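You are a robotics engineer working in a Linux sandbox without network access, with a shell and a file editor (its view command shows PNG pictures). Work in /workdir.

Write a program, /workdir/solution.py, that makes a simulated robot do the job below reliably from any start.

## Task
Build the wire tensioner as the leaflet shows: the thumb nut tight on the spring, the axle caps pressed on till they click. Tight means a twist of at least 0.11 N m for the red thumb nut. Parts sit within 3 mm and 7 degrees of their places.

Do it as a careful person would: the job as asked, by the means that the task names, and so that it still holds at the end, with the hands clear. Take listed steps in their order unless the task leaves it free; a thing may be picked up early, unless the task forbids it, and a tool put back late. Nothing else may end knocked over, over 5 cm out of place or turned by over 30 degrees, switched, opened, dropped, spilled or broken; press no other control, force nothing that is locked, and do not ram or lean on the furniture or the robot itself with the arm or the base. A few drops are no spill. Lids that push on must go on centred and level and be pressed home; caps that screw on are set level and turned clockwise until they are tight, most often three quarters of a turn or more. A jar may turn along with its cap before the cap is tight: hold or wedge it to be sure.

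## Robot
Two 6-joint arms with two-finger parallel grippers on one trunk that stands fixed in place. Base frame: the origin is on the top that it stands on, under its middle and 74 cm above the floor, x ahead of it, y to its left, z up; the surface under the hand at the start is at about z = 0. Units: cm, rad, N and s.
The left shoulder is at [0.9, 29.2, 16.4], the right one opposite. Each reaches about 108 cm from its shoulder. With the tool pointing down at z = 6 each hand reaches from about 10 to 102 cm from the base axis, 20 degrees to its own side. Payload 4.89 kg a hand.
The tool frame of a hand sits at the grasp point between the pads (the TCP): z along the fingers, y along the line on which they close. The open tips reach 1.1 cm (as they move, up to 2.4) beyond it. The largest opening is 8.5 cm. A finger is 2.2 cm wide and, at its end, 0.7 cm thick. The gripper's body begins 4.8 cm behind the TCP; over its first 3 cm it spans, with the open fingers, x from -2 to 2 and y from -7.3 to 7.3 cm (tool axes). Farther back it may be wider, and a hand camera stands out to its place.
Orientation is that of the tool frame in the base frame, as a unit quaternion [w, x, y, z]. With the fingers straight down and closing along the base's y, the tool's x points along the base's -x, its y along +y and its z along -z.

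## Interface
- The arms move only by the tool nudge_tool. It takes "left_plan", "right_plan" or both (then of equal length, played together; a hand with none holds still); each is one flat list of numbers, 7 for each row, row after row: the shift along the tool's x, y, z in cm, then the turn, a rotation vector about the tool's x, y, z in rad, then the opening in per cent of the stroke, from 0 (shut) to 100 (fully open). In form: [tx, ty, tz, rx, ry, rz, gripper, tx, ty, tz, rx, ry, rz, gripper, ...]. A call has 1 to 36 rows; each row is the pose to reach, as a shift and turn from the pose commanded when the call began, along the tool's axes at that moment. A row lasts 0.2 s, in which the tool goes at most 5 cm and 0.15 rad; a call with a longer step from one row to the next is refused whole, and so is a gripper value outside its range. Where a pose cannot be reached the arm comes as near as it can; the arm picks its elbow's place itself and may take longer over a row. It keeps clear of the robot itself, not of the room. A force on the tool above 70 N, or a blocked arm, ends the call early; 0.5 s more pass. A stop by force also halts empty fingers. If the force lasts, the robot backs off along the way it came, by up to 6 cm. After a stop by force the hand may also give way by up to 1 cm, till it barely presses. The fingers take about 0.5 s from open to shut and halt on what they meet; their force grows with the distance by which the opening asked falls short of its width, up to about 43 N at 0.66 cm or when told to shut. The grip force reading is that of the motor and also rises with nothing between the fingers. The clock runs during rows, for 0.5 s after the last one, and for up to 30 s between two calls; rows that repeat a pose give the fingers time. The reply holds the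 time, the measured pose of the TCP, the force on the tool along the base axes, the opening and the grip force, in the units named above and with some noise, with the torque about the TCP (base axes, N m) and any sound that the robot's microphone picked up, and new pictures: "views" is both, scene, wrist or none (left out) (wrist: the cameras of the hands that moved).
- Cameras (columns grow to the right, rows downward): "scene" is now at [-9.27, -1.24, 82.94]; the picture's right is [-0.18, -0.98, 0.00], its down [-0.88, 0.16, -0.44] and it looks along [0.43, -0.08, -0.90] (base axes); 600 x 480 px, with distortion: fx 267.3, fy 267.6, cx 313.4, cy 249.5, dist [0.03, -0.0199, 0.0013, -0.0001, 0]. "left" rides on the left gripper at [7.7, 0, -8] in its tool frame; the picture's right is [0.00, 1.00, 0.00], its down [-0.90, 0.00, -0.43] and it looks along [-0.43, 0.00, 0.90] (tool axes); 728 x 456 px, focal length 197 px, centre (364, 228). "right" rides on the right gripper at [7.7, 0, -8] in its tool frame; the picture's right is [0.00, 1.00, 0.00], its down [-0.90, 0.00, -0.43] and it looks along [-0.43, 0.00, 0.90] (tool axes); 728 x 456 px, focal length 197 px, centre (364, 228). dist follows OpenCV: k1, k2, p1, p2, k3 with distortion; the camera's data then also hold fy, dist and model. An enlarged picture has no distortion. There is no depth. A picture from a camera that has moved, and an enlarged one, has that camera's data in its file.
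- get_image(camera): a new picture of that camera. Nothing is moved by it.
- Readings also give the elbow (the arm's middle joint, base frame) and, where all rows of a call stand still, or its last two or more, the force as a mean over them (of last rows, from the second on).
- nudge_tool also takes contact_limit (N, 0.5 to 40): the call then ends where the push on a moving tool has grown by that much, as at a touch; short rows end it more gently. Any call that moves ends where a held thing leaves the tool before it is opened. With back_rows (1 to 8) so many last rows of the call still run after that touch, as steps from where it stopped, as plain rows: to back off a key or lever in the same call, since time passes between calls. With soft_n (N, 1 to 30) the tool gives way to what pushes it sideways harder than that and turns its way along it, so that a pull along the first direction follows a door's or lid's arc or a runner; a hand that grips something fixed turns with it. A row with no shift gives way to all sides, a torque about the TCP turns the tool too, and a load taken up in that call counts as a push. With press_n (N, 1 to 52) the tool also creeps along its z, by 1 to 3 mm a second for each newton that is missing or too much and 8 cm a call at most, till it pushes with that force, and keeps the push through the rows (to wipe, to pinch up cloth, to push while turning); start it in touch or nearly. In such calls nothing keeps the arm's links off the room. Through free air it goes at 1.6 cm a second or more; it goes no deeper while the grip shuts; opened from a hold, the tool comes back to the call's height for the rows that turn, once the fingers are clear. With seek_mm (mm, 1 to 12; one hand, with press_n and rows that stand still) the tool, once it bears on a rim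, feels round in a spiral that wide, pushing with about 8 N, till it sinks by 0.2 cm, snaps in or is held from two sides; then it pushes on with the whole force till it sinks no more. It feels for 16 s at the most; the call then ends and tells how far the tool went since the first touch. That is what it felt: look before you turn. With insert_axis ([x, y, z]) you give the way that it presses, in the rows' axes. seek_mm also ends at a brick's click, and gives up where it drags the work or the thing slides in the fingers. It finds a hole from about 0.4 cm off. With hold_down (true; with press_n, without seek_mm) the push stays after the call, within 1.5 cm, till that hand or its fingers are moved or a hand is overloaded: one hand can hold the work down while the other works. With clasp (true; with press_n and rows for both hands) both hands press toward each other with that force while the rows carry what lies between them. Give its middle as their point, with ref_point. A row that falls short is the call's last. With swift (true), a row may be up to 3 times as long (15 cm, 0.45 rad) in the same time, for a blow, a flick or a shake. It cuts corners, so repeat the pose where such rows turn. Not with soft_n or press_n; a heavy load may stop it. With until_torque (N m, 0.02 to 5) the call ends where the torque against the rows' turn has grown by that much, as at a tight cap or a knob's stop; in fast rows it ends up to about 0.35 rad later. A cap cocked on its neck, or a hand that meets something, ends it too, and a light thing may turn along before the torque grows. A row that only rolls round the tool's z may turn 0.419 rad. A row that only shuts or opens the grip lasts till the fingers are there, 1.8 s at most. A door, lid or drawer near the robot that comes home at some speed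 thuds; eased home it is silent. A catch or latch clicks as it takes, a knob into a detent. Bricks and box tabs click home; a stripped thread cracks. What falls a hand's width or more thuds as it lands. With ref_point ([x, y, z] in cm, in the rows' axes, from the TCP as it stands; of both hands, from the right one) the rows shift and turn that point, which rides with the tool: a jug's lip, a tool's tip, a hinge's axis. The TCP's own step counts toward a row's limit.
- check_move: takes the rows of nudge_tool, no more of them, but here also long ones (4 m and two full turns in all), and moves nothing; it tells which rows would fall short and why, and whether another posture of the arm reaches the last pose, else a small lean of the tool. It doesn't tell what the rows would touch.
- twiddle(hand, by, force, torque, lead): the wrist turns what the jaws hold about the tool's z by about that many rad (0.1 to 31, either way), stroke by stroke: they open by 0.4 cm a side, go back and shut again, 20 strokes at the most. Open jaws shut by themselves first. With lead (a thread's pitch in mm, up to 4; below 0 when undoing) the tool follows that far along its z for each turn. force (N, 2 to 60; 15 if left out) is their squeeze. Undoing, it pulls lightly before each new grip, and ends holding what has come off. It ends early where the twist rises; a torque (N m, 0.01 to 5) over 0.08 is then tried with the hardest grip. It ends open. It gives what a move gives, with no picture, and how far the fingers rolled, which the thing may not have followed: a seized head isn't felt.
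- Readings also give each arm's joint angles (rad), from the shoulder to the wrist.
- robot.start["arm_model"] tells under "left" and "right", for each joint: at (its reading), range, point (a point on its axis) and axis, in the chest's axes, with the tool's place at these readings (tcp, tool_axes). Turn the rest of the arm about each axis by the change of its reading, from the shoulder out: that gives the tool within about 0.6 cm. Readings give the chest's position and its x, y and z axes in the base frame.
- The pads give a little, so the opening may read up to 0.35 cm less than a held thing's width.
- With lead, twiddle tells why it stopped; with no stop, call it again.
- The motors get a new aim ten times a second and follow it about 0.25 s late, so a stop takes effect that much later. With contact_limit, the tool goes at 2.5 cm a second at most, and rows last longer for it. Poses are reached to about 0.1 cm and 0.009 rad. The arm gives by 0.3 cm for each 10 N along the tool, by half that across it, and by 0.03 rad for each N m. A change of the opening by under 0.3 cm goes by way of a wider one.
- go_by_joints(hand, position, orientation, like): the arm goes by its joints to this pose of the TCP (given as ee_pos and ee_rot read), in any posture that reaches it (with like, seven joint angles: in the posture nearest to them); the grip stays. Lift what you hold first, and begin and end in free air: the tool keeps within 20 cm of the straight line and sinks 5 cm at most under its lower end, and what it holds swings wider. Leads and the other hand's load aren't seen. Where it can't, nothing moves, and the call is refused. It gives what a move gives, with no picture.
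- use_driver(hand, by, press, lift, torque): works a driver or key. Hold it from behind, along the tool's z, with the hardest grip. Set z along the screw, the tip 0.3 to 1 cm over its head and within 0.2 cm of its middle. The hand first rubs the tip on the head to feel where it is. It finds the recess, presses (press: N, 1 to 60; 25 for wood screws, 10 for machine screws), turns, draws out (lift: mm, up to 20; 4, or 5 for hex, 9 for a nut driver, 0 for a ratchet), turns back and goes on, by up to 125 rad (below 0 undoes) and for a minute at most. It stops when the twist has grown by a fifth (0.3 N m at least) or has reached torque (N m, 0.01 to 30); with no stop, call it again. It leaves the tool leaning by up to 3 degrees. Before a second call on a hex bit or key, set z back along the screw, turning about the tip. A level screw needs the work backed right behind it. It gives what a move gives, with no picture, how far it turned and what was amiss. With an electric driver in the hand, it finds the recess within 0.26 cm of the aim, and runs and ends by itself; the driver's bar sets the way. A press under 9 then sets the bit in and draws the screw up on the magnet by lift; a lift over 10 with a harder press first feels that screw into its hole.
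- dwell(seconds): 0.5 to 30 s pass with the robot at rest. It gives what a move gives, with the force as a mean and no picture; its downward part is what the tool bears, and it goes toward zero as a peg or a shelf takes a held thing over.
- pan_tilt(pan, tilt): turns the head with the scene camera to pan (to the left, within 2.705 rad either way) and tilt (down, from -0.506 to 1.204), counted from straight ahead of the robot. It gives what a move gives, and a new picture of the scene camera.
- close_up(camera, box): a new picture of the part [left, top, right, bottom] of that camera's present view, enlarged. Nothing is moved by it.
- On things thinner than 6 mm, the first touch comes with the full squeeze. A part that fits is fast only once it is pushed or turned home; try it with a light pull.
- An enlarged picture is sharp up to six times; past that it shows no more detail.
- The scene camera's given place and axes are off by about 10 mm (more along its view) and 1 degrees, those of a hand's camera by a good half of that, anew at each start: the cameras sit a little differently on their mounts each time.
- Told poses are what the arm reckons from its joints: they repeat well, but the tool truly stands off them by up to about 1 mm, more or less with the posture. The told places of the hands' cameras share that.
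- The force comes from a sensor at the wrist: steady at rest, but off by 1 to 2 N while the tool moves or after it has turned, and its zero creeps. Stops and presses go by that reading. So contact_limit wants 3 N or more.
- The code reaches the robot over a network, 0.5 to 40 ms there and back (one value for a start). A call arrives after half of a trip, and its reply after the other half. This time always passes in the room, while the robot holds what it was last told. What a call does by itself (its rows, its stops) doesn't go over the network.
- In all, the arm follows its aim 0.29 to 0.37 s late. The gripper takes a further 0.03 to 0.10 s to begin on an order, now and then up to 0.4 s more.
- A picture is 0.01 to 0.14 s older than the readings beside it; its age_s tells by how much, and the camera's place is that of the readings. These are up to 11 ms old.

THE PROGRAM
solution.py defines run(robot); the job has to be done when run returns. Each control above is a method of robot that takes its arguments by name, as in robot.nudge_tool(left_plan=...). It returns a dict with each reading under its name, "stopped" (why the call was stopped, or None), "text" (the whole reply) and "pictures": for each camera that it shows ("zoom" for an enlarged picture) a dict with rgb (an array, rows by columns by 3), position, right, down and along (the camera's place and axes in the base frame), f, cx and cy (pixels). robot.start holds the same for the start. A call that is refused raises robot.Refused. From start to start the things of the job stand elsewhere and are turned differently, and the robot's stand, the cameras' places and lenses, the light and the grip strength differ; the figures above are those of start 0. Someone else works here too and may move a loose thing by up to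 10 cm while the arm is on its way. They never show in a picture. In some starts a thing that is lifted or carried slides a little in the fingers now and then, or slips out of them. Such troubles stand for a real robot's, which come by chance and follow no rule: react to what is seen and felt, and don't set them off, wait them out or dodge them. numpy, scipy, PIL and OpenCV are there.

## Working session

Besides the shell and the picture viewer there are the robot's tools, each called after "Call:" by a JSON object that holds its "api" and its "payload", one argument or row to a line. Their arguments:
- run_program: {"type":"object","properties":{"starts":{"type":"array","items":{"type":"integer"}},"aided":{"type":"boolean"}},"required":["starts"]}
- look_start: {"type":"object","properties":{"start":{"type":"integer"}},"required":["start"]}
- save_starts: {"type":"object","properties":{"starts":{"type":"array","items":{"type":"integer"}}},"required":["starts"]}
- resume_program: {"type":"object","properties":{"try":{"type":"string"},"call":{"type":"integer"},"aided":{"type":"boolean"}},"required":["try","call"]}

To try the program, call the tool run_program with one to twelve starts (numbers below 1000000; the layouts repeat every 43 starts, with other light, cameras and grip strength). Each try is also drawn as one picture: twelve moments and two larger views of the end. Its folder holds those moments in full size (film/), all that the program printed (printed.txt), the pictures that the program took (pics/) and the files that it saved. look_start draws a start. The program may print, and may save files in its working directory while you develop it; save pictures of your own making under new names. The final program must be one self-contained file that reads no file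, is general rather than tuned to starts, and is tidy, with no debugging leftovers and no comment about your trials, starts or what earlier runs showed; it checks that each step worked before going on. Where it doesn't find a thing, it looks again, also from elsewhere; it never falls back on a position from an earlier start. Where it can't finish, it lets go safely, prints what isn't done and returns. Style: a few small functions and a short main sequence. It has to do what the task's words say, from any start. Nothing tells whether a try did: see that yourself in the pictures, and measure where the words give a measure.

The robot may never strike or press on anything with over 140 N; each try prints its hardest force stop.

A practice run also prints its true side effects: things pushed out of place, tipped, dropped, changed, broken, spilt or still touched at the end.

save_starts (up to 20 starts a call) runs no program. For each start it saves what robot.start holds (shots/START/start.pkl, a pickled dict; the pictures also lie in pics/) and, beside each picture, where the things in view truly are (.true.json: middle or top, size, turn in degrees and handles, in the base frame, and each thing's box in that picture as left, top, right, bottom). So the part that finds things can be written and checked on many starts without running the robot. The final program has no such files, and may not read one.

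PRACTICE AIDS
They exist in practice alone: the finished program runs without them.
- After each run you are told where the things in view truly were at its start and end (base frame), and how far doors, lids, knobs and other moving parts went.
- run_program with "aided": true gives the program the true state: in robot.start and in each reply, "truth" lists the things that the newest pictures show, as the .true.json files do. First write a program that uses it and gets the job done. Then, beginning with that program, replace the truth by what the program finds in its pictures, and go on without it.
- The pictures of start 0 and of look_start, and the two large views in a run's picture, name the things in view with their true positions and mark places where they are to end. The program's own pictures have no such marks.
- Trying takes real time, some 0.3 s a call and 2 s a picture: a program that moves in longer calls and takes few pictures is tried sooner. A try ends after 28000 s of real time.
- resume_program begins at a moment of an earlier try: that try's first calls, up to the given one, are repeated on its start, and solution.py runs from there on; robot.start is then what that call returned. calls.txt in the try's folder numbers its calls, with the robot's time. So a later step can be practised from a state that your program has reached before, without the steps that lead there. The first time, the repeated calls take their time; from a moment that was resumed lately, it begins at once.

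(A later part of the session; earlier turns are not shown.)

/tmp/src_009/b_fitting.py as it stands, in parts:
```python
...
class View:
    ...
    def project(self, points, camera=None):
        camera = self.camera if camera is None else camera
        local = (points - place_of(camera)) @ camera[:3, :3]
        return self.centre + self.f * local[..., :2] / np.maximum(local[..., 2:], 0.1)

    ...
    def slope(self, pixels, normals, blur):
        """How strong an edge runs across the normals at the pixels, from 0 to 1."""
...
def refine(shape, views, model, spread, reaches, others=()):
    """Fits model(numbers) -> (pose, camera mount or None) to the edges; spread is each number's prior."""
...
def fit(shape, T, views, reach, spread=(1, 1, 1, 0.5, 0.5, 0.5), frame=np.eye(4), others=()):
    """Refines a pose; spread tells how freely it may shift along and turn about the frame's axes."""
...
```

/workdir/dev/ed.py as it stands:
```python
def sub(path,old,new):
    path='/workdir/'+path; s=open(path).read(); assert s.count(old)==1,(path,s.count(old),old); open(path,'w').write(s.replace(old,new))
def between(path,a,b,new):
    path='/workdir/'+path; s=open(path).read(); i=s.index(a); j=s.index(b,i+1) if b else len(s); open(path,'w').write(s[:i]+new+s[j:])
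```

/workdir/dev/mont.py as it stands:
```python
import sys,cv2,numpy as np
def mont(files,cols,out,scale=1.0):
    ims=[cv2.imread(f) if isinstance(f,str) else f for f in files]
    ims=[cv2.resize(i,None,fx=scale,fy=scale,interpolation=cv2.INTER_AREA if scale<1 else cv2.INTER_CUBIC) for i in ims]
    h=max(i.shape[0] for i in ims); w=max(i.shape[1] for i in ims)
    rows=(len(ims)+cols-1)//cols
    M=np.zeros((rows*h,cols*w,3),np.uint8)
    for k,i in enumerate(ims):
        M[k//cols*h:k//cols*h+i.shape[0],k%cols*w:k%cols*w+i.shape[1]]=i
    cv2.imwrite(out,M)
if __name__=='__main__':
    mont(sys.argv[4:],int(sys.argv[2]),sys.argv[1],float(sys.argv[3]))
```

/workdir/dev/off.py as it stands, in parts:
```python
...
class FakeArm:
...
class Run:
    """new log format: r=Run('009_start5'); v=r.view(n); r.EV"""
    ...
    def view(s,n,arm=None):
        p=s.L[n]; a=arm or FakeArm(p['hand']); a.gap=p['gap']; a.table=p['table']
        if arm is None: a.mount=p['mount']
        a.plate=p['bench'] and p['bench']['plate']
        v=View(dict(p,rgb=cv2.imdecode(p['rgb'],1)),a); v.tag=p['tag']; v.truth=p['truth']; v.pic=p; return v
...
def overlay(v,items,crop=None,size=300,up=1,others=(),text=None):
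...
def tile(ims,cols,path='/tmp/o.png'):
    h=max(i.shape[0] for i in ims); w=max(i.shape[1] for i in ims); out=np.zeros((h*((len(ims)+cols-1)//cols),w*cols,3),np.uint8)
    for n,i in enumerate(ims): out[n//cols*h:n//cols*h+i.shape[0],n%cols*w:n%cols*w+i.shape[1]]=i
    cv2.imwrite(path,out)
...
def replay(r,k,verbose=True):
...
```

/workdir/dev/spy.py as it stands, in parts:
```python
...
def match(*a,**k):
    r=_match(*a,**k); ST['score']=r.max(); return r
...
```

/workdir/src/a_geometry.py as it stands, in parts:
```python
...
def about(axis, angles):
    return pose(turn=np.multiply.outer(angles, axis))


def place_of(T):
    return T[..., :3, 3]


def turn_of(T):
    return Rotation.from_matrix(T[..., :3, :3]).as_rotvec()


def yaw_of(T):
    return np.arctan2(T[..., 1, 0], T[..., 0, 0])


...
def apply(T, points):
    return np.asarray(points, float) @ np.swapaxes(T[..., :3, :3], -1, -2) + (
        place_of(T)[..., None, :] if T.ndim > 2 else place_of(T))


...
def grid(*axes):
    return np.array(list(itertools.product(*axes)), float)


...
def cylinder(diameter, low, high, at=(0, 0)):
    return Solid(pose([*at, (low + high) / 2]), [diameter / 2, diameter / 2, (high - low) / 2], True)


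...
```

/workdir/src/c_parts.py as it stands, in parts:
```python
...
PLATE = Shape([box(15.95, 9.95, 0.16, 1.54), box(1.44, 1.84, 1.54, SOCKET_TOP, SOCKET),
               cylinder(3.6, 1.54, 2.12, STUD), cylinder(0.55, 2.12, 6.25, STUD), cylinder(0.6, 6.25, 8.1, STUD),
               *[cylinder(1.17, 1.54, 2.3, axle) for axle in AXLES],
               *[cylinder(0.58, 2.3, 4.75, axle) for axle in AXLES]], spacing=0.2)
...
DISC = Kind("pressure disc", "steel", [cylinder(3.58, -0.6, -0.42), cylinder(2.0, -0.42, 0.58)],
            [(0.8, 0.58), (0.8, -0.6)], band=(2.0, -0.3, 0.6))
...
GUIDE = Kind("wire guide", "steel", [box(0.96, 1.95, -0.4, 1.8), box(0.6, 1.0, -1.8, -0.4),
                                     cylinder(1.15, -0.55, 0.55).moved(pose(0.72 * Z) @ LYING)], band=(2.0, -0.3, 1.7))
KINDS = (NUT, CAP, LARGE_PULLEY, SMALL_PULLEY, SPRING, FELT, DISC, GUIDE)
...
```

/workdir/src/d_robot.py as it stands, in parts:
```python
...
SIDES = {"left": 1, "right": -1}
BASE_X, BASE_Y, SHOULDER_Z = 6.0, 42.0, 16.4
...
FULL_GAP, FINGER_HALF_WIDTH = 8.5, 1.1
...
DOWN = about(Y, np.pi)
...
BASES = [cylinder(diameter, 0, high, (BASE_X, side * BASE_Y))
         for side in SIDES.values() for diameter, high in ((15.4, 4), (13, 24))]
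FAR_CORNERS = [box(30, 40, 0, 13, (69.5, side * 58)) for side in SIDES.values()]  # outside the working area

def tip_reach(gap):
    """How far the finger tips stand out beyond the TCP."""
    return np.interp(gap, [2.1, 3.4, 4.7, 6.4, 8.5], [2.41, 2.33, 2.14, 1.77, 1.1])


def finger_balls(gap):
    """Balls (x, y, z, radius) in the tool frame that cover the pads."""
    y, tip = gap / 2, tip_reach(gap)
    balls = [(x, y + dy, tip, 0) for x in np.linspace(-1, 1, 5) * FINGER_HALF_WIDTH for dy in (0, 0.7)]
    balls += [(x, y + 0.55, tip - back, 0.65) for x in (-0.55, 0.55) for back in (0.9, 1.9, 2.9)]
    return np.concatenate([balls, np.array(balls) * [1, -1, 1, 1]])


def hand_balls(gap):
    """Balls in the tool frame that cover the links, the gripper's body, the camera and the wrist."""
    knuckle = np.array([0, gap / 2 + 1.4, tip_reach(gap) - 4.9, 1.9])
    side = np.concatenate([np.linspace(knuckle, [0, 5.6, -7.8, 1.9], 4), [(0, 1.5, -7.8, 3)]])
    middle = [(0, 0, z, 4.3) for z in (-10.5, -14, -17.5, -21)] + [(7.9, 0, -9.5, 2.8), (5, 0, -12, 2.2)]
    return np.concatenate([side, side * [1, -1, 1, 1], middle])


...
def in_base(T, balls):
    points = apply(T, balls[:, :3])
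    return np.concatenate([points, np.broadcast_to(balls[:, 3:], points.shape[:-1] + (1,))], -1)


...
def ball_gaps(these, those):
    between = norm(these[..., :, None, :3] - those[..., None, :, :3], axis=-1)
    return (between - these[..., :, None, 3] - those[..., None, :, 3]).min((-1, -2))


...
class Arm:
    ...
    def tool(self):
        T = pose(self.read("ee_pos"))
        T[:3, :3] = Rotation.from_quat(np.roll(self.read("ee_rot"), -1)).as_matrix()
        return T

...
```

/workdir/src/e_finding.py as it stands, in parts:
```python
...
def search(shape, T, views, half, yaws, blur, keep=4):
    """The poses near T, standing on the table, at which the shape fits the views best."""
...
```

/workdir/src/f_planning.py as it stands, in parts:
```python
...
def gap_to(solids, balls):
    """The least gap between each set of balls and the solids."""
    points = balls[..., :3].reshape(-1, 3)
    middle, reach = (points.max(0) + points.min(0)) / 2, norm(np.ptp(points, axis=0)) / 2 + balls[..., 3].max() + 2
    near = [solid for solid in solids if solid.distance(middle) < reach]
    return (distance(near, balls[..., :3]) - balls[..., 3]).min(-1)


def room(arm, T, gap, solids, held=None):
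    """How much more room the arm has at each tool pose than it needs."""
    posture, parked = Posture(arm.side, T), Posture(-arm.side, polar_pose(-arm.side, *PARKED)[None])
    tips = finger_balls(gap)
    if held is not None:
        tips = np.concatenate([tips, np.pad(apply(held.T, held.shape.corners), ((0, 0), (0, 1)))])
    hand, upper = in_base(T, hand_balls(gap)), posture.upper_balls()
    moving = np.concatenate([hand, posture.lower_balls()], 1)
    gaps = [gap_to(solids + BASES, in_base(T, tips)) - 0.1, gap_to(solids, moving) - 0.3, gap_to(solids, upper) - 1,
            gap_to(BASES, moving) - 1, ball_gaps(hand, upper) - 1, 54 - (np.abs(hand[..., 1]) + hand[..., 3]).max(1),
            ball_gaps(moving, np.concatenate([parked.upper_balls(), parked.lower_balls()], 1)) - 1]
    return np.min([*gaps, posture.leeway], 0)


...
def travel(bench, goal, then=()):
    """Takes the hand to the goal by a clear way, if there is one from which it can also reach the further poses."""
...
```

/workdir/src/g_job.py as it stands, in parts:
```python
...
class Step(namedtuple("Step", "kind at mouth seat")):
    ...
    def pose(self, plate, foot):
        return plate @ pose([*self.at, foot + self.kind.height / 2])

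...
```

```bash
cd /workdir/dev && cat > cal1.py <<'E'
from off import *
r=Run('012_start7')
print([(p['n'],p['hand'][0],p['tag'][-9:]) for p in r.L[:30]])
a=FakeArm('left'); vs=[r.view(n,a) for n in range(2,8)]
ims=[]
a.mount=pose([0.2,0.27,1.41]); 
a.mount=r.L[8]['mount']; P=r.L[8]['bench']['plate']
print(place_of(a.mount),turn_of(a.mount),place_of(P), turn_of(r.L[25]['mount']))
tile([overlay(v,[(PLATE,P)],up=0.6) for v in vs],3)
E
python3 cal1.py
```

```text
[(0, 'l', 'ind_plate'), (1, 'l', 'ind_plate'), (2, 'l', 'calibrate'), (3, 'l', 'calibrate'), (4, 'l', 'calibrate'), (5, 'l', 'calibrate'), (6, 'l', 'calibrate'), (7, 'l', 'calibrate'), (8, 'l', 'ind_plate'), (9, 'l', 'ind_plate'), (10, 'l', 'calibrate'), (11, 'l', 'calibrate'), (12, 'l', 'calibrate'), (13, 'l', 'calibrate'), (14, 'l', 'calibrate'), (15, 'l', 'calibrate'), (16, 'l', 'ind_plate'), (17, 'l', 'ind_plate'), (18, 'l', 'calibrate'), (19, 'l', 'calibrate'), (20, 'l', 'calibrate'), (21, 'l', 'calibrate'), (22, 'l', 'calibrate'), (23, 'l', 'calibrate'), (24, 'l', 'furniture'), (25, 'l', 'survey'), (26, 'l', 'survey'), (27, 'l', 'survey'), (28, 'l', 'survey'), (29, 'l', 'survey')]
[0.201 0.27  1.412] [ 0.015 -0.004  0.005] [26.386 -0.384  0.   ] [-0.011 -0.003  0.003]
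```

View /tmp/o.png

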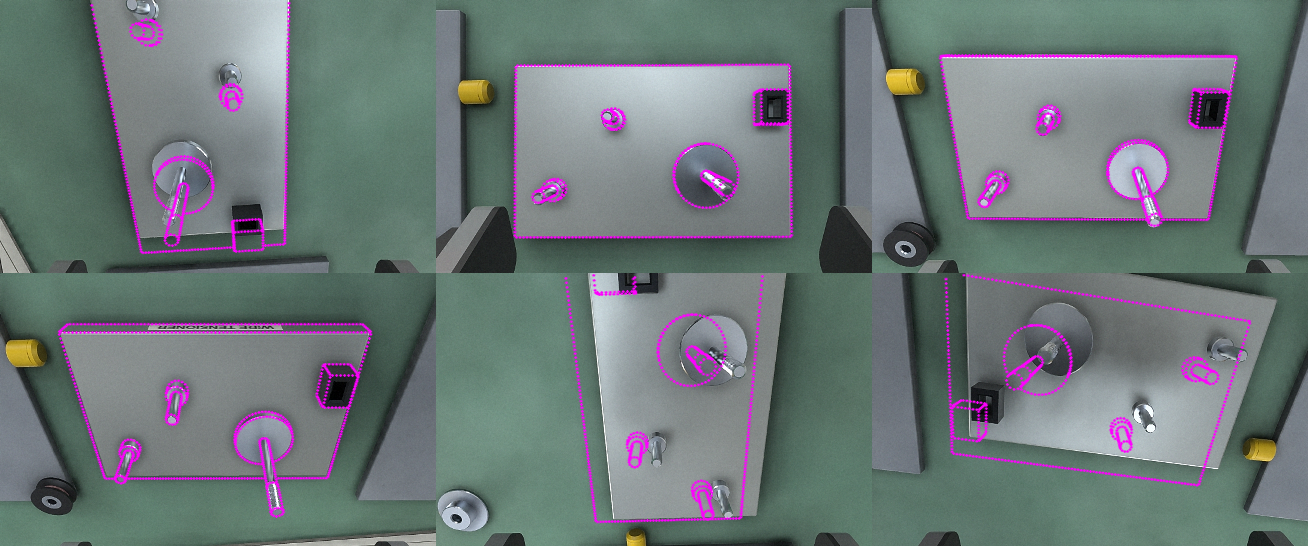

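```bash
cd /workdir/dev && python3 - <<'E'
from ed import *
between('src/g_job.py','def calibrate(bench, rough):','def find_furniture',
'''def fit_mount(arm, views):
    """Fits the plate's pose and the camera's mount together to views from several sides."""
    shifts, places = grid(*[np.linspace(-4, 4, 21)] * 2, np.linspace(-3, 3, 7)), []
    for view in views:
        T = pose(shifts[match(PLATE, arm.plate, [view], 0.3, shifts).argmax()]) @ arm.plate
        places.append(place_of(fit(PLATE, T, [view], 0.8, (1, 1, 1, 0, 0, 0.05))))
    equations = np.vstack([np.hstack([np.eye(3, 2), -view.told[:3, :3]]) for view in views])
    x, y, *offset = np.linalg.lstsq(equations, np.ravel(places), rcond=None)[0]

    def model(numbers):
        plate = pose([x + numbers[0], y + numbers[1], 0], (yaw_of(arm.plate) + numbers[2]) * Z)
        return plate, pose(offset + numbers[3:6], numbers[6:])

    spread = [1, 1, 0.1, 1, 1, 1, 0.02, 0.02, 0.02]
    arm.plate, arm.mount = refine(PLATE, views, model, spread, np.geomspace(1.2, 0.05, 14))


def calibrate(bench, rough):
    """Finds the plate's pose and the camera's mount from six sides; tells whether they fit."""
    arm, middle, views = bench.arm, place_of(rough) * [1, 1, 0] + 1.5 * Z, []
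    arm.plate, arm.mount = pose(middle * [1, 1, 0], yaw_of(rough) * Z), np.eye(4)
    for yaw, pitch, back in ((1.5, 0, 2), (0, 0.45, -2), (0, 0, 2), (0, -0.3, 3), (-1.6, 0, 2), (-3, 0, 2)):
        if travel(bench, pose(middle, arm.side * yaw * Z) @ DOWN @ about(Y, pitch) @ pose([-back, 0, -12.5])):
            views.append(arm.view(middle, 9.5))
    if len(views) < 4:
        return False
    fit_mount(arm, views)
    return min(match(PLATE, arm.plate, [view], 0.03)[0] for view in views) > 0.3


''')
E
cat > cal2.py <<'E'
from off import *
rng=np.random.default_rng(0)
for name in sys.argv[1:]:
    r=Run(name); groups=[]
    for p in r.L:
        if p['tag'].endswith('calibrate'):
            if groups and groups[-1][-1]==p['n']-1: groups[-1].append(p['n'])
            else: groups.append([p['n']])
    good={r.L[g[0]]['hand']:r.L[g[-1]+1] for g in groups}
    for g in groups:
        h=r.L[g[0]]['hand']; M,P=good[h]['mount'],good[h]['bench']['plate']; out=[]
        for k in range(5):
            a=FakeArm(h); vs=[r.view(n,a) for n in g]
            if k:
                E=pose(rng.normal(size=3)*[.7,.7,1.3],rng.normal(size=3)*0.012)
                for v in vs: v.told=v.told@M@inv(E)
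                a.plate=pose([*rng.normal(size=2)*0.9,0])@P@about(Z,rng.normal()*0.02)
            else: a.plate=r.L[g[0]]['bench']['plate']
            t=time.time(); fit_mount(a,vs); s=[match(PLATE,a.plate,[v],0.03)[0] for v in vs]
            out.append('%.2f/%.2f e%.2f'%(np.mean(s),min(s),norm(place_of(a.plate-P))))
        print(name,h,place_of(M).round(1),*out,'%.1fs'%(time.time()-t))
E
python3 cal2.py 012_start7 012_start11 012_start19
```

```text
012_start7 left [-0.4  0.3  1.5] 0.56/0.52 e0.01 0.56/0.52 e0.01 0.56/0.53 e0.01 0.56/0.52 e0.01 0.56/0.52 e0.01 2.3s
012_start7 left [-0.4  0.3  1.5] 0.56/0.52 e0.02 0.56/0.52 e0.02 0.56/0.52 e0.02 0.56/0.52 e0.02 0.56/0.52 e0.02 2.3s
012_start7 left [-0.4  0.3  1.5] 0.57/0.54 e0.00 0.57/0.54 e0.00 0.57/0.54 e0.00 0.57/0.54 e0.00 0.57/0.54 e0.00 2.6s
012_start7 right [ 0.2 -0.1 -1.9] 0.59/0.58 e0.00 0.59/0.58 e0.00 0.59/0.58 e0.00 0.59/0.58 e0.00 0.59/0.58 e0.00 2.4s
012_start11 left [ 0.3  0.6 -1.4] 0.52/0.47 e0.00 0.52/0.47 e0.00 0.52/0.47 e0.00 0.52/0.47 e0.00 0.52/0.47 e0.00 2.5s
012_start11 right [ 0.5 -0.3  0.4] 0.55/0.51 e0.00 0.55/0.51 e0.00 0.55/0.51 e0.00 0.55/0.51 e0.00 0.55/0.52 e0.00 2.4s
012_start19 left [-0.7  0.2  0.9] 0.49/0.47 e0.00 0.49/0.47 e0.00 0.49/0.47 e0.00 0.49/0.47 e0.00 0.49/0.47 e0.00 2.4s
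012_start19 right [-0.2 -0.1 -0.5] 0.53/0.51 e0.00 0.54/0.51 e0.00 0.53/0.51 e0.00 0.54/0.51 e0.00 0.54/0.51 e0.00 2.3s
```

```bash
cd /workdir/dev && python3 - <<'E'
from ed import *
sub('src/d_robot.py','''FAR_CORNERS = [''','''GUARDS = [cylinder(diameter, 0, high, (BASE_X, side * BASE_Y))  # the robot keeps its open hand out of these
          for side in SIDES.values() for diameter, high in ((21.6, 7.5), (18, 25.5))]
FAR_CORNERS = [''')
sub('src/f_planning.py','''    gaps = [gap_to(solids + BASES, in_base(T, tips)) - 0.1, gap_to(solids, moving) - 0.3, gap_to(solids, upper) - 1,
            gap_to(BASES, moving) - 1, ball_gaps(hand, upper) - 1, 54 - (np.abs(hand[..., 1]) + hand[..., 3]).max(1),
''','''    open_hand = in_base(T, np.concatenate([finger_balls(FULL_GAP), hand_balls(FULL_GAP)]))
    gaps = [gap_to(solids, in_base(T, tips)) - 0.1, gap_to(solids, moving) - 0.3, gap_to(solids, upper) - 1,
            gap_to(GUARDS, np.concatenate([open_hand, moving], 1)), ball_gaps(hand, upper) - 1,
            54 - (np.abs(hand[..., 1]) + hand[..., 3]).max(1),
''')
E
sed -n 9,22p ../runs/012_start19/log.txt | cut -c1-250; sed -n 42,54p ../runs/012_start19/log.txt | cut -c1-250; cat > v7.py <<'E'
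from off import *
r=Run('012_start19'); ims=[]
for k in (2,5):
    vs,ch,found,truth,fx=replay(r,k)
    f=[f for f in found if f.shape in (GUIDE,DISC)][0]
    for v in vs: ims+=[overlay(v,[],(f.place,3.2),320),overlay(v,[(f.shape,f.T)],(f.place,3.2),320)]
tile(ims,4)
E
python3 v7.py
```

```text
 90  141 ===== wire guide real 180
 96  154   renew #2 inspect 2.3s axle cap 0.63 [ 21.5 -25.2   1.6] tilt 0 err [ 0.07 -0.17  0.  ] true tilt 0 | small pulley 0.60 [ 32.6 -19.8   1.4] tilt 0 err [ 0.11 -0.09  0.  ] true tilt 0 | wire guide 0.32 [ 27.9 -20.7   2.6] tilt 0 err [ 0.1  -
 96  154   way ('right', 0) 0.2s
104  166   held 0.12 [-0.08 -0.01  0.01] [-0.   -0.02  0.  ] 0.45 pic 33
104  166   pick (array([-0.06, -0.01,  2.76]), 'pitch 1', 'lean 0', 'gap', 2.0)
107  171   held 0.65 [0.03 0.   0.33] [0.   0.25 0.  ] 0.44 pic 34
110  172   held 0.06 [-0.04  0.    0.03] [0. 0. 0.] 0.39 pic 35
111  172   plate [ 0.03 -0.01] -0.001 0.49 pic 36
113  175     nudge_t ['contact_limit'] row 6 (right hand): touch [24.69, 4.7, 7.3]
113  175   in wire guide foot 0.88 post-part [-0.03  0.02  0.01]
117  180   plate [0.02 0.01] 0.001 0.49 pic 37
118  180   foot 0.05 0.42 pic 38
118  180 ===== felt pad real 228
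125  189   renew #3 inspect 0.7s felt pad 0.59 [26.6 24.9  1.2] tilt 0 err [ 0.04 -0.08 -0.06] true tilt 0 | pressure disc 0.53 [26.  18.2  1.4] tilt 0 err [ 0.08 -0.08  0.  ] true tilt 0
169  251   plate [ 0.02 -0.02] -0.000 0.54 pic 53
170  251   foot -0.1 0.36 pic 54
170  251 ===== pressure disc real 318
177  260   renew #5 inspect 0.8s pressure disc 0.32 [26.  18.2  1.6] tilt 7 err [ 0.12 -0.09  0.18] true tilt 0
177  260   way ('right', 0) 0.8s
185  270   held 0.03 [-0.02 -0.02  0.  ] [-0.  0. -0.] 0.39 pic 58
185  270   pick (array([-0.07, -0.02,  2.23]), 'pitch 0', 'lean 7', 'gap', 2.0)
188  273   held 0.01 [-0.   -0.01  0.  ] [0. 0. 0.] 0.41 pic 59
189  273   plate [0.02 0.04] -0.002 0.49 pic 60
191  279     nudge_t ['contact_limit'] row 21 (right hand): touch [28.37, 2.0, 7.04]
191  279   in pressure disc foot 0.22 post-part [-0.01 -0.05  0.  ]
195  285   plate [ 0.01 -0.01] 0.001 0.52 pic 61
196  285   foot 0.0 0.49 pic 62
  ok  axle cap       0.63 err [ 0.07 -0.17  0.  ] tilt 0/0 
  ok  small pulley   0.60 err [ 0.11 -0.09  0.  ] tilt 0/0 
  ok  wire guide     0.32 err [ 0.1  -0.14  0.  ] tilt 0/0 yaw 92/93
  ok  pressure disc  0.32 err [ 0.12 -0.09  0.18] tilt 7/0 
```

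View /tmp/o.png

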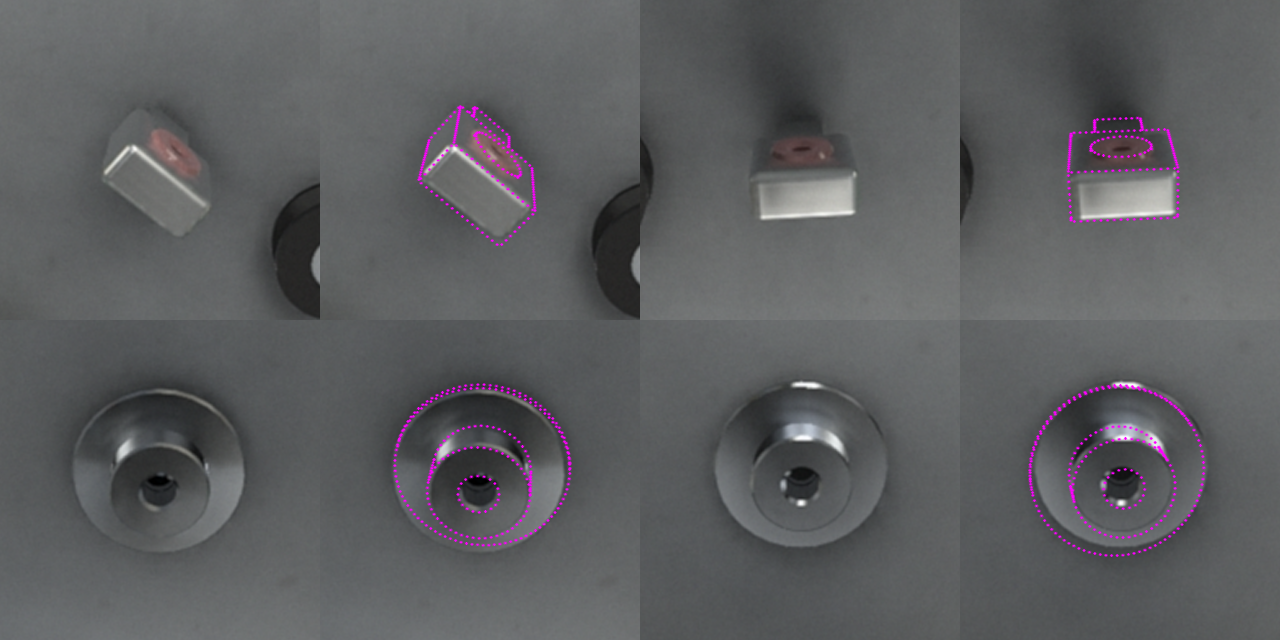

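```bash
cd /workdir/dev && cat > vh.py <<'E'
"""held views: vh.py run pic pic ... (overlay = estimate after that picture)"""
from off import *
r=Run(sys.argv[1]); ims=[]; ov=[]
for n in map(int,sys.argv[2:]):
    v=r.view(n); h=r.L[n+1]['held'] or r.L[n]['held']; k=KINDS[h[0]]; T=v.tool@h[1]; c=apply(v.tool,place_of(r.L[int(sys.argv[2])]['held'][1]))
    ims.append(overlay(v,[],(c,2.8),320,text=str(n))); ov.append(overlay(v,[(k,T)],(c,2.8),320))
tile(ims+ov,len(ims))
E
python3 vh.py 012_start19 33 34 35
```

```text
(no output)
```

View /tmp/o.png

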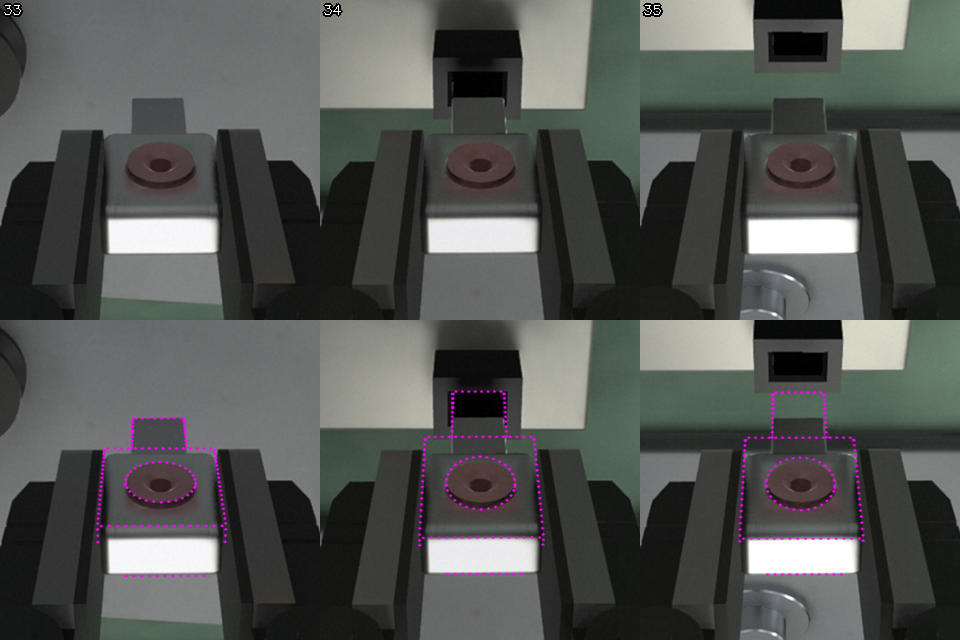

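```bash
cd /workdir/dev && grep -h "held" ../runs/012_start7/log.txt | awk '$4>0.2' ; grep -B1 -A4 "held 0.69" ../runs/012_start7/log.txt | cut -c1-200; python3 vh.py 012_start7 $(grep -A3 "held 0.69" ../runs/012_start7/log.txt | grep held | awk '{print $NF}')
```

```text
219  337   held 0.25 [-0.24 -0.01 -0.03] [ 0.   -0.01 -0.  ] 0.41 pic 65
227  353     nudge_t ['press_n', 'seek_mm'] row 6 (right hand): it sank and bears again, or is held from two sides the right tool went since the first touch: [0.2, -0.07, -5.05] [28.32, 2.01, 5.71]
291  453   held 0.69 [-0.45 -0.    0.01] [-0.    0.24 -0.  ] 0.55 pic 83
294  456   held 0.33 [ 0.06 -0.    0.01] [-0.   -0.24 -0.  ] 0.64 pic 84
299  467     nudge_t ['press_n', 'seek_mm'] row 6 (right hand): it sank and bears again, or is held from two sides the right tool went since the first touch: [0.15, -0.25, -3.01] [28.34, 2.21, 7.82]
426  793   held 0.28 [-0.27 -0.01 -0.01] [0.   0.02 0.  ] 0.48 pic 123
434  807     nudge_t ['press_n', 'seek_mm'] row 6 (right hand): it sank and bears again, or is held from two sides the right tool went since the first touch: [0.19, -0.19, -1.12] heard: snap [25.03, -3.12, 6.18]
453  834   held 0.22 [ 0.19 -0.    0.02] [-0.   -0.03 -0.  ] 0.45 pic 131
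283  443   way ('right', 0) 0.6s
291  453   held 0.69 [-0.45 -0.    0.01] [-0.    0.24 -0.  ] 0.55 pic 83
291  453   pick (array([-0.44, -0.  ,  1.76]), 'pitch 14', 'lean 0', 'gap', 1.36)
294  456   held 0.33 [ 0.06 -0.    0.01] [-0.   -0.24 -0.  ] 0.64 pic 84
295  456   plate [ 0.   -0.01] -0.001 0.60 pic 85
297  459     nudge_t ['contact_limit'] row 4 (right hand): touch [28.2, 2.46, 10.82]
```

View /tmp/o.png

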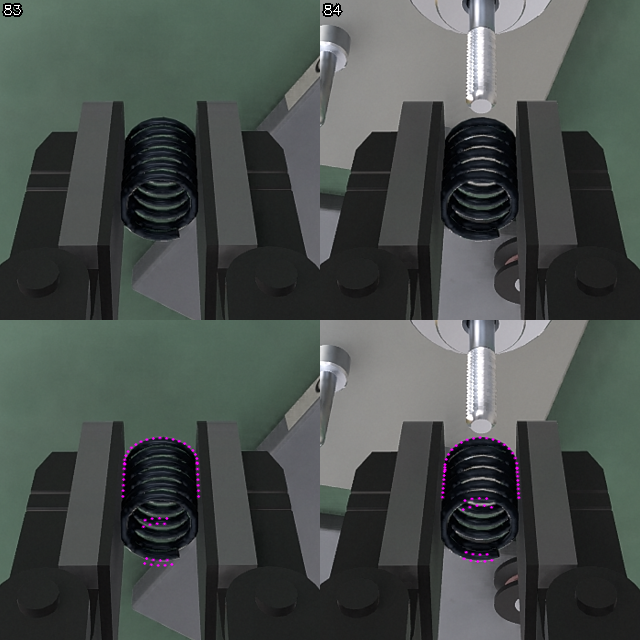

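```bash
cd /workdir/runs && for r in 012_start7 012_start11 012_start19; do echo $r; grep -h "  in \|use \|  pick\| held " $r/log.txt | sed -e 's/array//; s/  */ /g; s/\[ /[/g' | awk '{ $1="";$2=""; print}' | sed -e 's/ pic.*//' -e 's/^ *held [0-9.]* \(\[[^]]*\]\).*/h\1/' -e 's/^ *pick (//' | tr '\n' ' ' | sed -e 's/post-part \(\[[^]]*\]\)/ => \1\n/g' | cut -c1-230; done
```

```text
012_start7
  use left   use right   use left h[-0.1 0. 0. ]   h[0. 0.01 0.02]   in wire guide foot 0.00  => [0.03 -0.04 -0. ]
   use right h[-0.12 0. -0.01]   h[-0.01 -0. -0.03]   in felt pad foot 4.91  => [0.05 0.07 0. ]
 h[-0.24 -0.01 -0.03]   h[-0.01 -0. -0.04]   nudge_t ['press_n', 'seek_mm'] row 6 (right hand): it sank and bears again, or is held from two sides the right tool went since the first touch: [0.2, -0.07, -5.05] [28.32, 2.01, 5.71] 
   use left h[-0.07 0.01 0.03]   h[-0.02 0.01 0.04]   in pressure disc foot 2.91  => [0.06 -0.03 0. ]
   use right h[-0.45 -0. 0.01]   h[0.06 -0. 0.01]   nudge_t ['press_n', 'seek_mm'] row 6 (right hand): it sank and bears again, or is held from two sides the right tool went since the first touch: [0.15, -0.25, -3.01] [28.34, 2.21
 h[-0.07 -0. -0.01]   h[0. -0. -0.]   in thumb nut foot 0.59  => [0.09 0.13 -0. ]
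   use left h[-0. -0. 0.01]   h[-0. 0. 0.]   in large pulley foot -0.01  => [-0.01 -0.07 -0. ]
 h[-0.02 -0. 0. ]   h[0. 0. -0.]   in small pulley foot 0.02  => [0.03 0.03 -0. ]
   use right h[-0.27 -0.01 -0.01]   h[0. -0.01 0. ]   nudge_t ['press_n', 'seek_mm'] row 6 (right hand): it sank and bears again, or is held from two sides the right tool went since the first touch: [0.19, -0.19, -1.12] heard: sna
 h[0.19 -0. 0.02]   h[-0.09 0. -0.01]   in axle cap foot 0.05  => [0.02 0.06 -0.03]
 
012_start11
  use left   use right h[0.15 -0.01 0.01]   h[-0.01 -0. 0. ]   nudge_t ['press_n', 'seek_mm'] row 6 (right hand): it sank and bears again, or is held from two sides the right tool went since the first touch: [-0.03, 0.49, -0.85] [
 h[-0.15 -0.02 0.03]   h[-0.01 -0.01 0.02]   nudge_t ['press_n', 'seek_mm'] row 6 (right hand): it sank and bears again, or is held from two sides the right tool went since the first touch: [-0.03, -0.16, -5.83] [28.38, 7.12, 4.79
 h[0.06 -0.01 -0.02]   h[-0.01 -0.01 0.01]   in felt pad foot 3.29  => [-0.03 0.05 0.01]
 h[-0.12 -0. 0.02]   h[-0.1 -0.01 -0.01]   nudge_t ['press_n', 'seek_mm'] row 6 (right hand): it sank and bears again, or is held from two sides the right tool went since the first touch: [0.12, -0.35, -4.21] [28.34, 7.14, 6.75]  
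 h[-0.04 -0. -0. ]   h[0. -0. 0.]   in spring foot -0.06  => [-0. -0. 0.]
 h[-0.17 -0.02 -0. ]   h[-0. -0.01 -0. ]   nudge_t ['press_n', 'seek_mm'] row 6 (right hand): it sank and bears again, or is held from two sides the right tool went since the first touch: [-0.01, -0.07, -0.48] [28.26, 7.19, 10.12]
   use left h[-0.01 -0.02 0.03]   h[-0.01 -0. 0.01]   in large pulley foot -0.02  => [-0. 0.01 0. ]
 h[-0.08 -0.02 0.02]   h[-0. -0. 0.01]   in small pulley foot -0.01  => [0.07 0. -0.02]
 h[-0.08 -0. -0.01]   h[0. 0. -0.]   in axle cap foot 0.07  => [0. 0.02 -0. ]
 h[-0.08 -0. 0.01]   h[-0. 0. 0.01]   in axle cap foot 0.08  => [0.04 0. 0. ]
 
012_start19
  use left   use right h[-0.08 -0.01 0.01]   h[0.03 0. 0.33] h[-0.04 0. 0.03]   in wire guide foot 0.88  => [-0.03 0.02 0.01]
 h[0.02 0. 0.04]   h[-0.01 0. 0.01]   in felt pad foot -0.08  => [-0.02 0.01 -0. ]
 h[-0.05 -0. 0.02]   h[-0.03 -0. 0.02]   nudge_t ['press_n', 'seek_mm'] row 6 (right hand): it sank and bears again, or is held from two sides the right tool went since the first touch: [-0.08, 0.06, -4.91] [28.36, 2.03, 5.72]   i
 h[-0.02 -0.02 0. ]   h[-0. -0.01 0. ]   in pressure disc foot 0.22  => [-0.01 -0.05 0. ]
 
```

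```bash
cd /workdir/dev && cat > res.py <<'E'
"""insertion residuals: res.py 012 ..."""
import sys,glob,re
for d in sorted(sum((glob.glob('/workdir/runs/%s*'%a) for a in sys.argv[1:]),[])):
    row=[];seek='';h=[];arm='';pics=[]
    for l in open(d+'/log.txt'):
        m=l[9:].strip()
        if m.startswith('use'): arm=m[4].upper()
        if m.startswith('====='): seek='';h=[];pics=[]
        if m.startswith('held'): h.append(float(re.search(r'\[\s*(\S+)',m)[1])); pics.append(m.split()[-1])
        if 'seek_mm' in m: seek='*'
        if m.startswith('in '):
            x=[float(v) for v in re.search(r'post-part \[(.*)\]',m)[1].split()]
            row.append('%s:%s%s h%+.2f (%+.2f,%+.2f)%s'%(arm,m.split(' foot')[0].split()[-1],seek,sum(h),x[0],x[1],'#'+pics[-1] if seek and pics else ''))
    print(d.split('/')[-1],' | '.join(row))
E
python3 res.py 012
```

```text
012_start11 R:guide* h+0.14 (+0.27,+0.04)#34 | R:pad* h-0.16 (+0.09,-0.02)#42 | R:pad h+0.05 (-0.03,+0.05) | R:disc* h-0.22 (+0.17,+0.02)#58 | R:spring h-0.04 (-0.00,-0.00) | R:nut* h-0.17 (+0.07,+0.06)#74 | L:pulley h-0.02 (-0.00,+0.01) | L:pulley h-0.08 (+0.07,+0.00) | L:cap h-0.08 (+0.00,+0.02) | L:cap h-0.08 (+0.04,+0.00)
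012_start19 R:guide h-0.09 (-0.03,+0.02) | R:pad h+0.01 (-0.02,+0.01) | R:pad* h-0.08 (+0.09,+0.04)#51 | R:disc h-0.02 (-0.01,-0.05)
012_start7 L:guide h-0.10 (+0.03,-0.04) | R:pad h-0.13 (+0.05,+0.07) | R:pad* h-0.25 (+0.21,-0.02)#66 | L:disc h-0.09 (+0.06,-0.03) | R:spring* h-0.39 (+0.19,-0.13)#84 | R:nut h-0.07 (+0.09,+0.13) | L:pulley h+0.00 (-0.01,-0.07) | L:pulley h-0.02 (+0.03,+0.03) | R:cap* h-0.27 (+0.28,-0.01)#124 | R:cap h+0.10 (+0.02,+0.06)
```

```bash
cd /workdir/dev && grep -h " in \|touch \[" ../runs/012_start7/log.txt | sed -e 's/nudge_t.*touch \[/T[/; s/  */ /g' | cut -c1-80 | tr '\n' ';' | cut -c1-1800; cat > vh2.py <<'E'
"""held views with prior (top) and fitted (bottom) poses: vh2.py run:pic ..."""
from off import *
ims=[]; ov=[]; R={}
for a in sys.argv[1:]:
    name,n=a.split(':'); n=int(n); r=R.setdefault(name,None) or Run(name); R[name]=r
    v=r.view(n); k=KINDS[r.L[n]['held'][0]]; T0=v.tool@r.L[n]['held'][1]; T1=v.tool@r.L[n+1]['held'][1]; c=place_of(T0)
    ims.append(overlay(v,[(k,T0)],(c,2.3),320,text='%s %.2f'%(a,match(k,T0,[v],0.04)[0]))); ov.append(overlay(v,[(k,T1)],(c,2.3),320,text='%.2f'%match(k,T1,[v],0.04)[0]))
tile(ims+ov,len(ims))
E
python3 vh2.py 012_start7:65 012_start7:83 012_start7:123 012_start11:57
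```

```text
162 268 T[24.6, 5.72, 5.53];162 268 in wire guide foot 0.00 post-part [ 0.03 -0.04 -0. ];199 311 T[28.29, 2.02, 10.52];200 313 in felt pad foot 4.91 post-part [0.05 0.07 0. ];225 344 T[28.13, 2.09, 10.76];227 353 in felt pad foot 0.11 post-part [ 0.21 -0.02 0.01];265 411 T[28.38, 2.0, 10.85];266 413 in pressure disc foot 2.91 post-part [ 0.06 -0.03 0. ];297 459 T[28.2, 2.46, 10.82];299 467 in spring foot -0.03 post-part [ 0.19 -0.13 0. ];323 495 T[28.3, 1.94, 10.6];324 497 in thumb nut foot 0.59 post-part [ 0.09 0.13 -0. ];370 711 T[25.23, -3.17, 4.81];370 711 in large pulley foot -0.01 post-part [-0.01 -0.07 -0. ];395 742 T[29.16, -6.53, 4.89];395 742 in small pulley foot 0.02 post-part [ 0.03 0.03 -0. ];432 800 T[24.79, -2.96, 7.36];434 807 in axle cap foot -0.07 post-part [ 0.28 -0.01 -0.01];460 845 in axle cap foot 0.05 post-part [ 0.02 0.06 -0.03];
```

View /tmp/o.png

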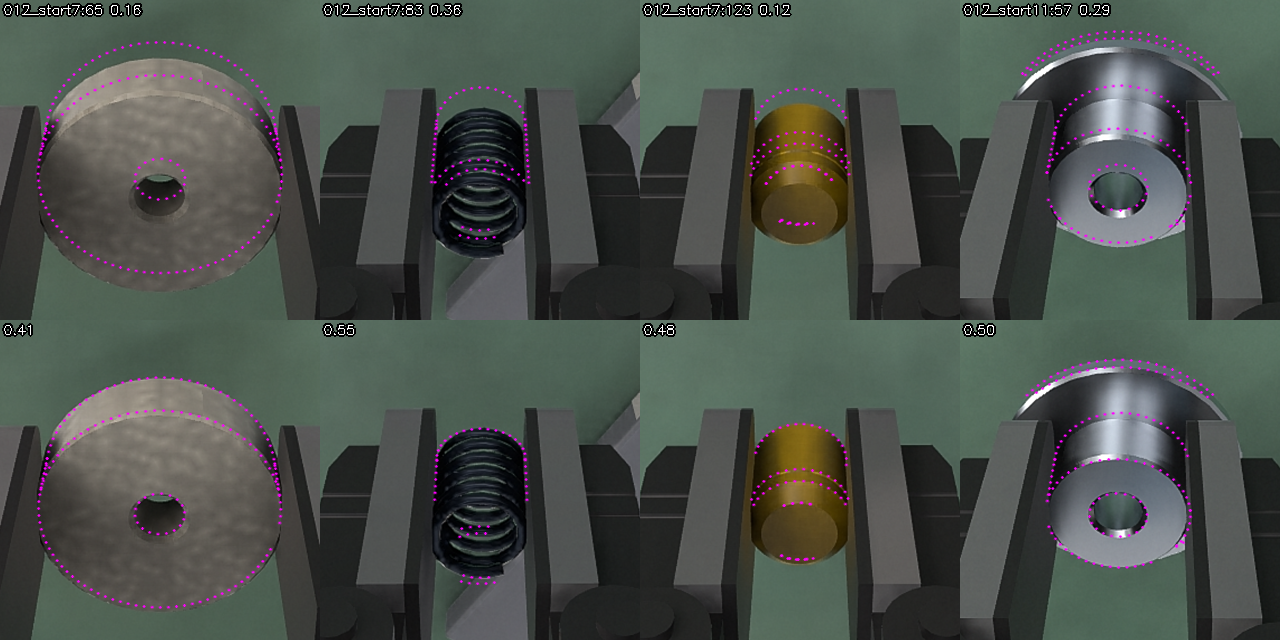

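```bash
cd /workdir/dev && cat > fb.py <<'E'
from off import *
for name in sys.argv[1:]:
    r=Run(name); prev=None; out={'left':[],'right':[]}
    for n,p in enumerate(r.L[:-1]):
        if p['held'] and p['tag'].endswith('pick_up/measure_held'):
            v=r.view(n); gap=p['gap']; tip=tip_reach(gap)
            xs=np.linspace(0.4,1.8,71); ys=np.linspace(0.2,0.55,8); res=[]
            for s in (-1,1):
                pts=apply(v.tool,np.array([[[x,s*(gap/2+y),tip] for y in ys] for x in xs]))
                e=v.slope(v.project(pts),np.array([0,1.]),1.0).mean(1); res.append(xs[e.argmax()])
            h=r.L[n+1]['held']; dx=(place_of(h[1])-place_of(p['held'][1]))[0] if h else np.nan
            out[p['hand']].append('%s g%.1f tip %.2f %.2f h%+.2f'%(KINDS[p['held'][0]].name.split()[-1],gap,*res,dx))
    for k in out: print(name,k,' | '.join(out[k]))
E
python3 fb.py 012_start7 012_start11 012_start19 011_start11
```

```text
012_start7 left guide g2.0 tip 0.88 0.88 h-0.10 | disc g2.0 tip 0.90 0.90 h-0.07 | pulley g4.3 tip 0.90 0.90 h-0.00 | pulley g3.0 tip 0.90 0.90 h-0.02
012_start7 right pad g3.4 tip 0.82 0.78 h-0.12 | pad g3.4 tip 0.82 0.78 h-0.24 | spring g1.4 tip 0.80 0.80 h-0.45 | nut g2.4 tip 0.80 0.80 h-0.07 | cap g1.4 tip 0.82 0.80 h-0.27 | cap g1.4 tip 1.36 1.30 h+0.19
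012_start11 left pulley g4.3 tip 0.86 0.86 h-0.01 | pulley g3.0 tip 0.86 0.86 h-0.08 | cap g1.4 tip 0.86 0.86 h-0.08 | cap g1.4 tip 0.86 0.88 h-0.08
012_start11 right guide g2.0 tip 0.84 0.86 h+0.15 | pad g3.4 tip 0.84 0.84 h-0.15 | pad g3.3 tip 0.84 0.84 h+0.06 | disc g2.0 tip 0.86 0.88 h-0.12 | spring g1.4 tip 0.86 0.86 h-0.04 | nut g2.4 tip 0.84 0.86 h-0.17
012_start19 left 
012_start19 right guide g2.0 tip 0.88 0.88 h-0.08 | pad g3.3 tip 0.88 0.88 h+0.02 | pad g3.3 tip 0.86 0.88 h-0.05 | disc g2.0 tip 0.90 0.90 h-0.02
011_start11 left 
011_start11 right guide g2.0 tip 0.84 0.84 h-0.01 | guide g2.0 tip 0.84 0.82 h+0.03 | pad g3.4 tip 0.82 0.82 h-0.19 | pad g3.4 tip 0.84 0.84 h+0.02 | disc g2.0 tip 0.84 0.84 h-0.06 | spring g1.4 tip 0.84 0.84 h-0.08 | nut g2.4 tip 0.84 0.84 h-0.00
```

```bash
cd /workdir/dev && cat > fb2.py <<'E'
from off import *
def tipx(r,hand,M):
    o=[]
    for n,p in enumerate(r.L):
        if p['held'] and p['hand']==hand and p['tag'].endswith('pick_up/measure_held'):
            v=r.view(n); v.arm.mount=M; gap=p['gap']; xs=np.linspace(0.4,1.8,141)
            pts=apply(v.tool,np.array([[[x,s*(gap/2+y),tip_reach(gap)] for y in np.linspace(0.2,0.55,8) for s in(-1,1)] for x in xs]))
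            o.append(xs[v.slope(v.project(pts),np.array([0,1.]),1.0).mean(1).argmax()])
    return np.median(o) if o else np.nan
for name in sys.argv[1:]:
    r=Run(name)
    for h in SIDES:
        g=[p['n'] for p in r.L if p['tag'].endswith('calibrate') and p['hand']==h][-6:]
        M,P=r.L[g[-1]+1]['mount'],r.L[g[-1]+1]['bench']['plate']; a=FakeArm(h); vs=[r.view(n,a) for n in g]; out=[]
        for zs in (1e-4,1):
            def model(n): return pose(n[:3])@P@about(Z,n[3]), M@pose(n[4:7],n[7:])
            T,M2=refine(PLATE,vs,model,[1,1,zs,.1,1,1,1,.02,.02,.02],np.geomspace(.3,.05,8)); a.mount=M2
            out.append('z %.2f tip %.2f m %.3f %s'%(T[2,3],tipx(r,h,M2),match(PLATE,T,vs,0.03)[0],turn_of(M2)))
        a.mount=M
        per=[place_of(fit(PLATE,P,[v],0.2,(1,1,1,0,0,0.1))-P) for v in vs]
        print(name,h,*out,'\n     per view',*[p.round(2) for p in per])
E
python3 fb2.py 012_start7 012_start11 012_start19
```

```text
012_start7 left z -0.00 tip 0.90 m 0.574 [-0.011 -0.003  0.003] z -0.01 tip 0.90 m 0.576 [-0.011 -0.003  0.003] 
     per view [-0.    0.01  0.02] [ 0.    0.   -0.02] [ 0.01 -0.   -0.02] [-0.02  0.    0.01] [-0.   -0.01  0.01] [ 0.03 -0.01  0.04]
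012_start7 right z -0.00 tip 0.80 m 0.593 [-0.008  0.005  0.008] z -0.00 tip 0.81 m 0.593 [-0.009  0.005  0.008] 
     per view [-0.   -0.03 -0.01] [-0.    0.01 -0.01] [ 0.01 -0.01 -0.04] [-0.    0.01 -0.01] [ 0.   -0.02  0.04] [ 0.01 -0.    0.01]
012_start11 left z -0.00 tip 0.86 m 0.527 [0.003 0.005 0.001] z -0.05 tip 0.90 m 0.529 [0.002 0.006 0.   ] 
     per view [-0.   -0.02 -0.01] [ 0.01  0.   -0.06] [ 0.03 -0.   -0.03] [-0.02  0.    0.02] [-0.    0.01  0.01] [-0.01  0.01 -0.04]
012_start11 right z -0.00 tip 0.85 m 0.560 [-0.001  0.005 -0.004] z -0.05 tip 0.89 m 0.561 [-0.001  0.005 -0.004] 
     per view [0.   0.02 0.02] [ 0.03  0.01 -0.06] [-0.01 -0.01 -0.03] [-0.01  0.01  0.02] [ 0.   -0.   -0.04] [-0.01 -0.   -0.03]
012_start19 left z -0.00 tip nan m 0.501 [ 0.008  0.001 -0.01 ] z -0.01 tip nan m 0.501 [ 0.008  0.001 -0.01 ] 
     per view [ 0.    0.01 -0.02] [-0.    0.   -0.03] [ 0.03 -0.01 -0.03] [-0.01  0.01  0.01] [-0.01  0.01  0.03] [ 0.02 -0.01  0.01]
012_start19 right z -0.00 tip 0.88 m 0.542 [0.005 0.005 0.001] z -0.05 tip 0.91 m 0.543 [0.004 0.005 0.001] 
     per view [-0.01 -0.    0.02] [ 0.01  0.01 -0.05] [ 0.02 -0.   -0.02] [-0.01  0.01 -0.01] [ 0.    0.02 -0.06] [ 0.01 -0.01  0.01]
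```

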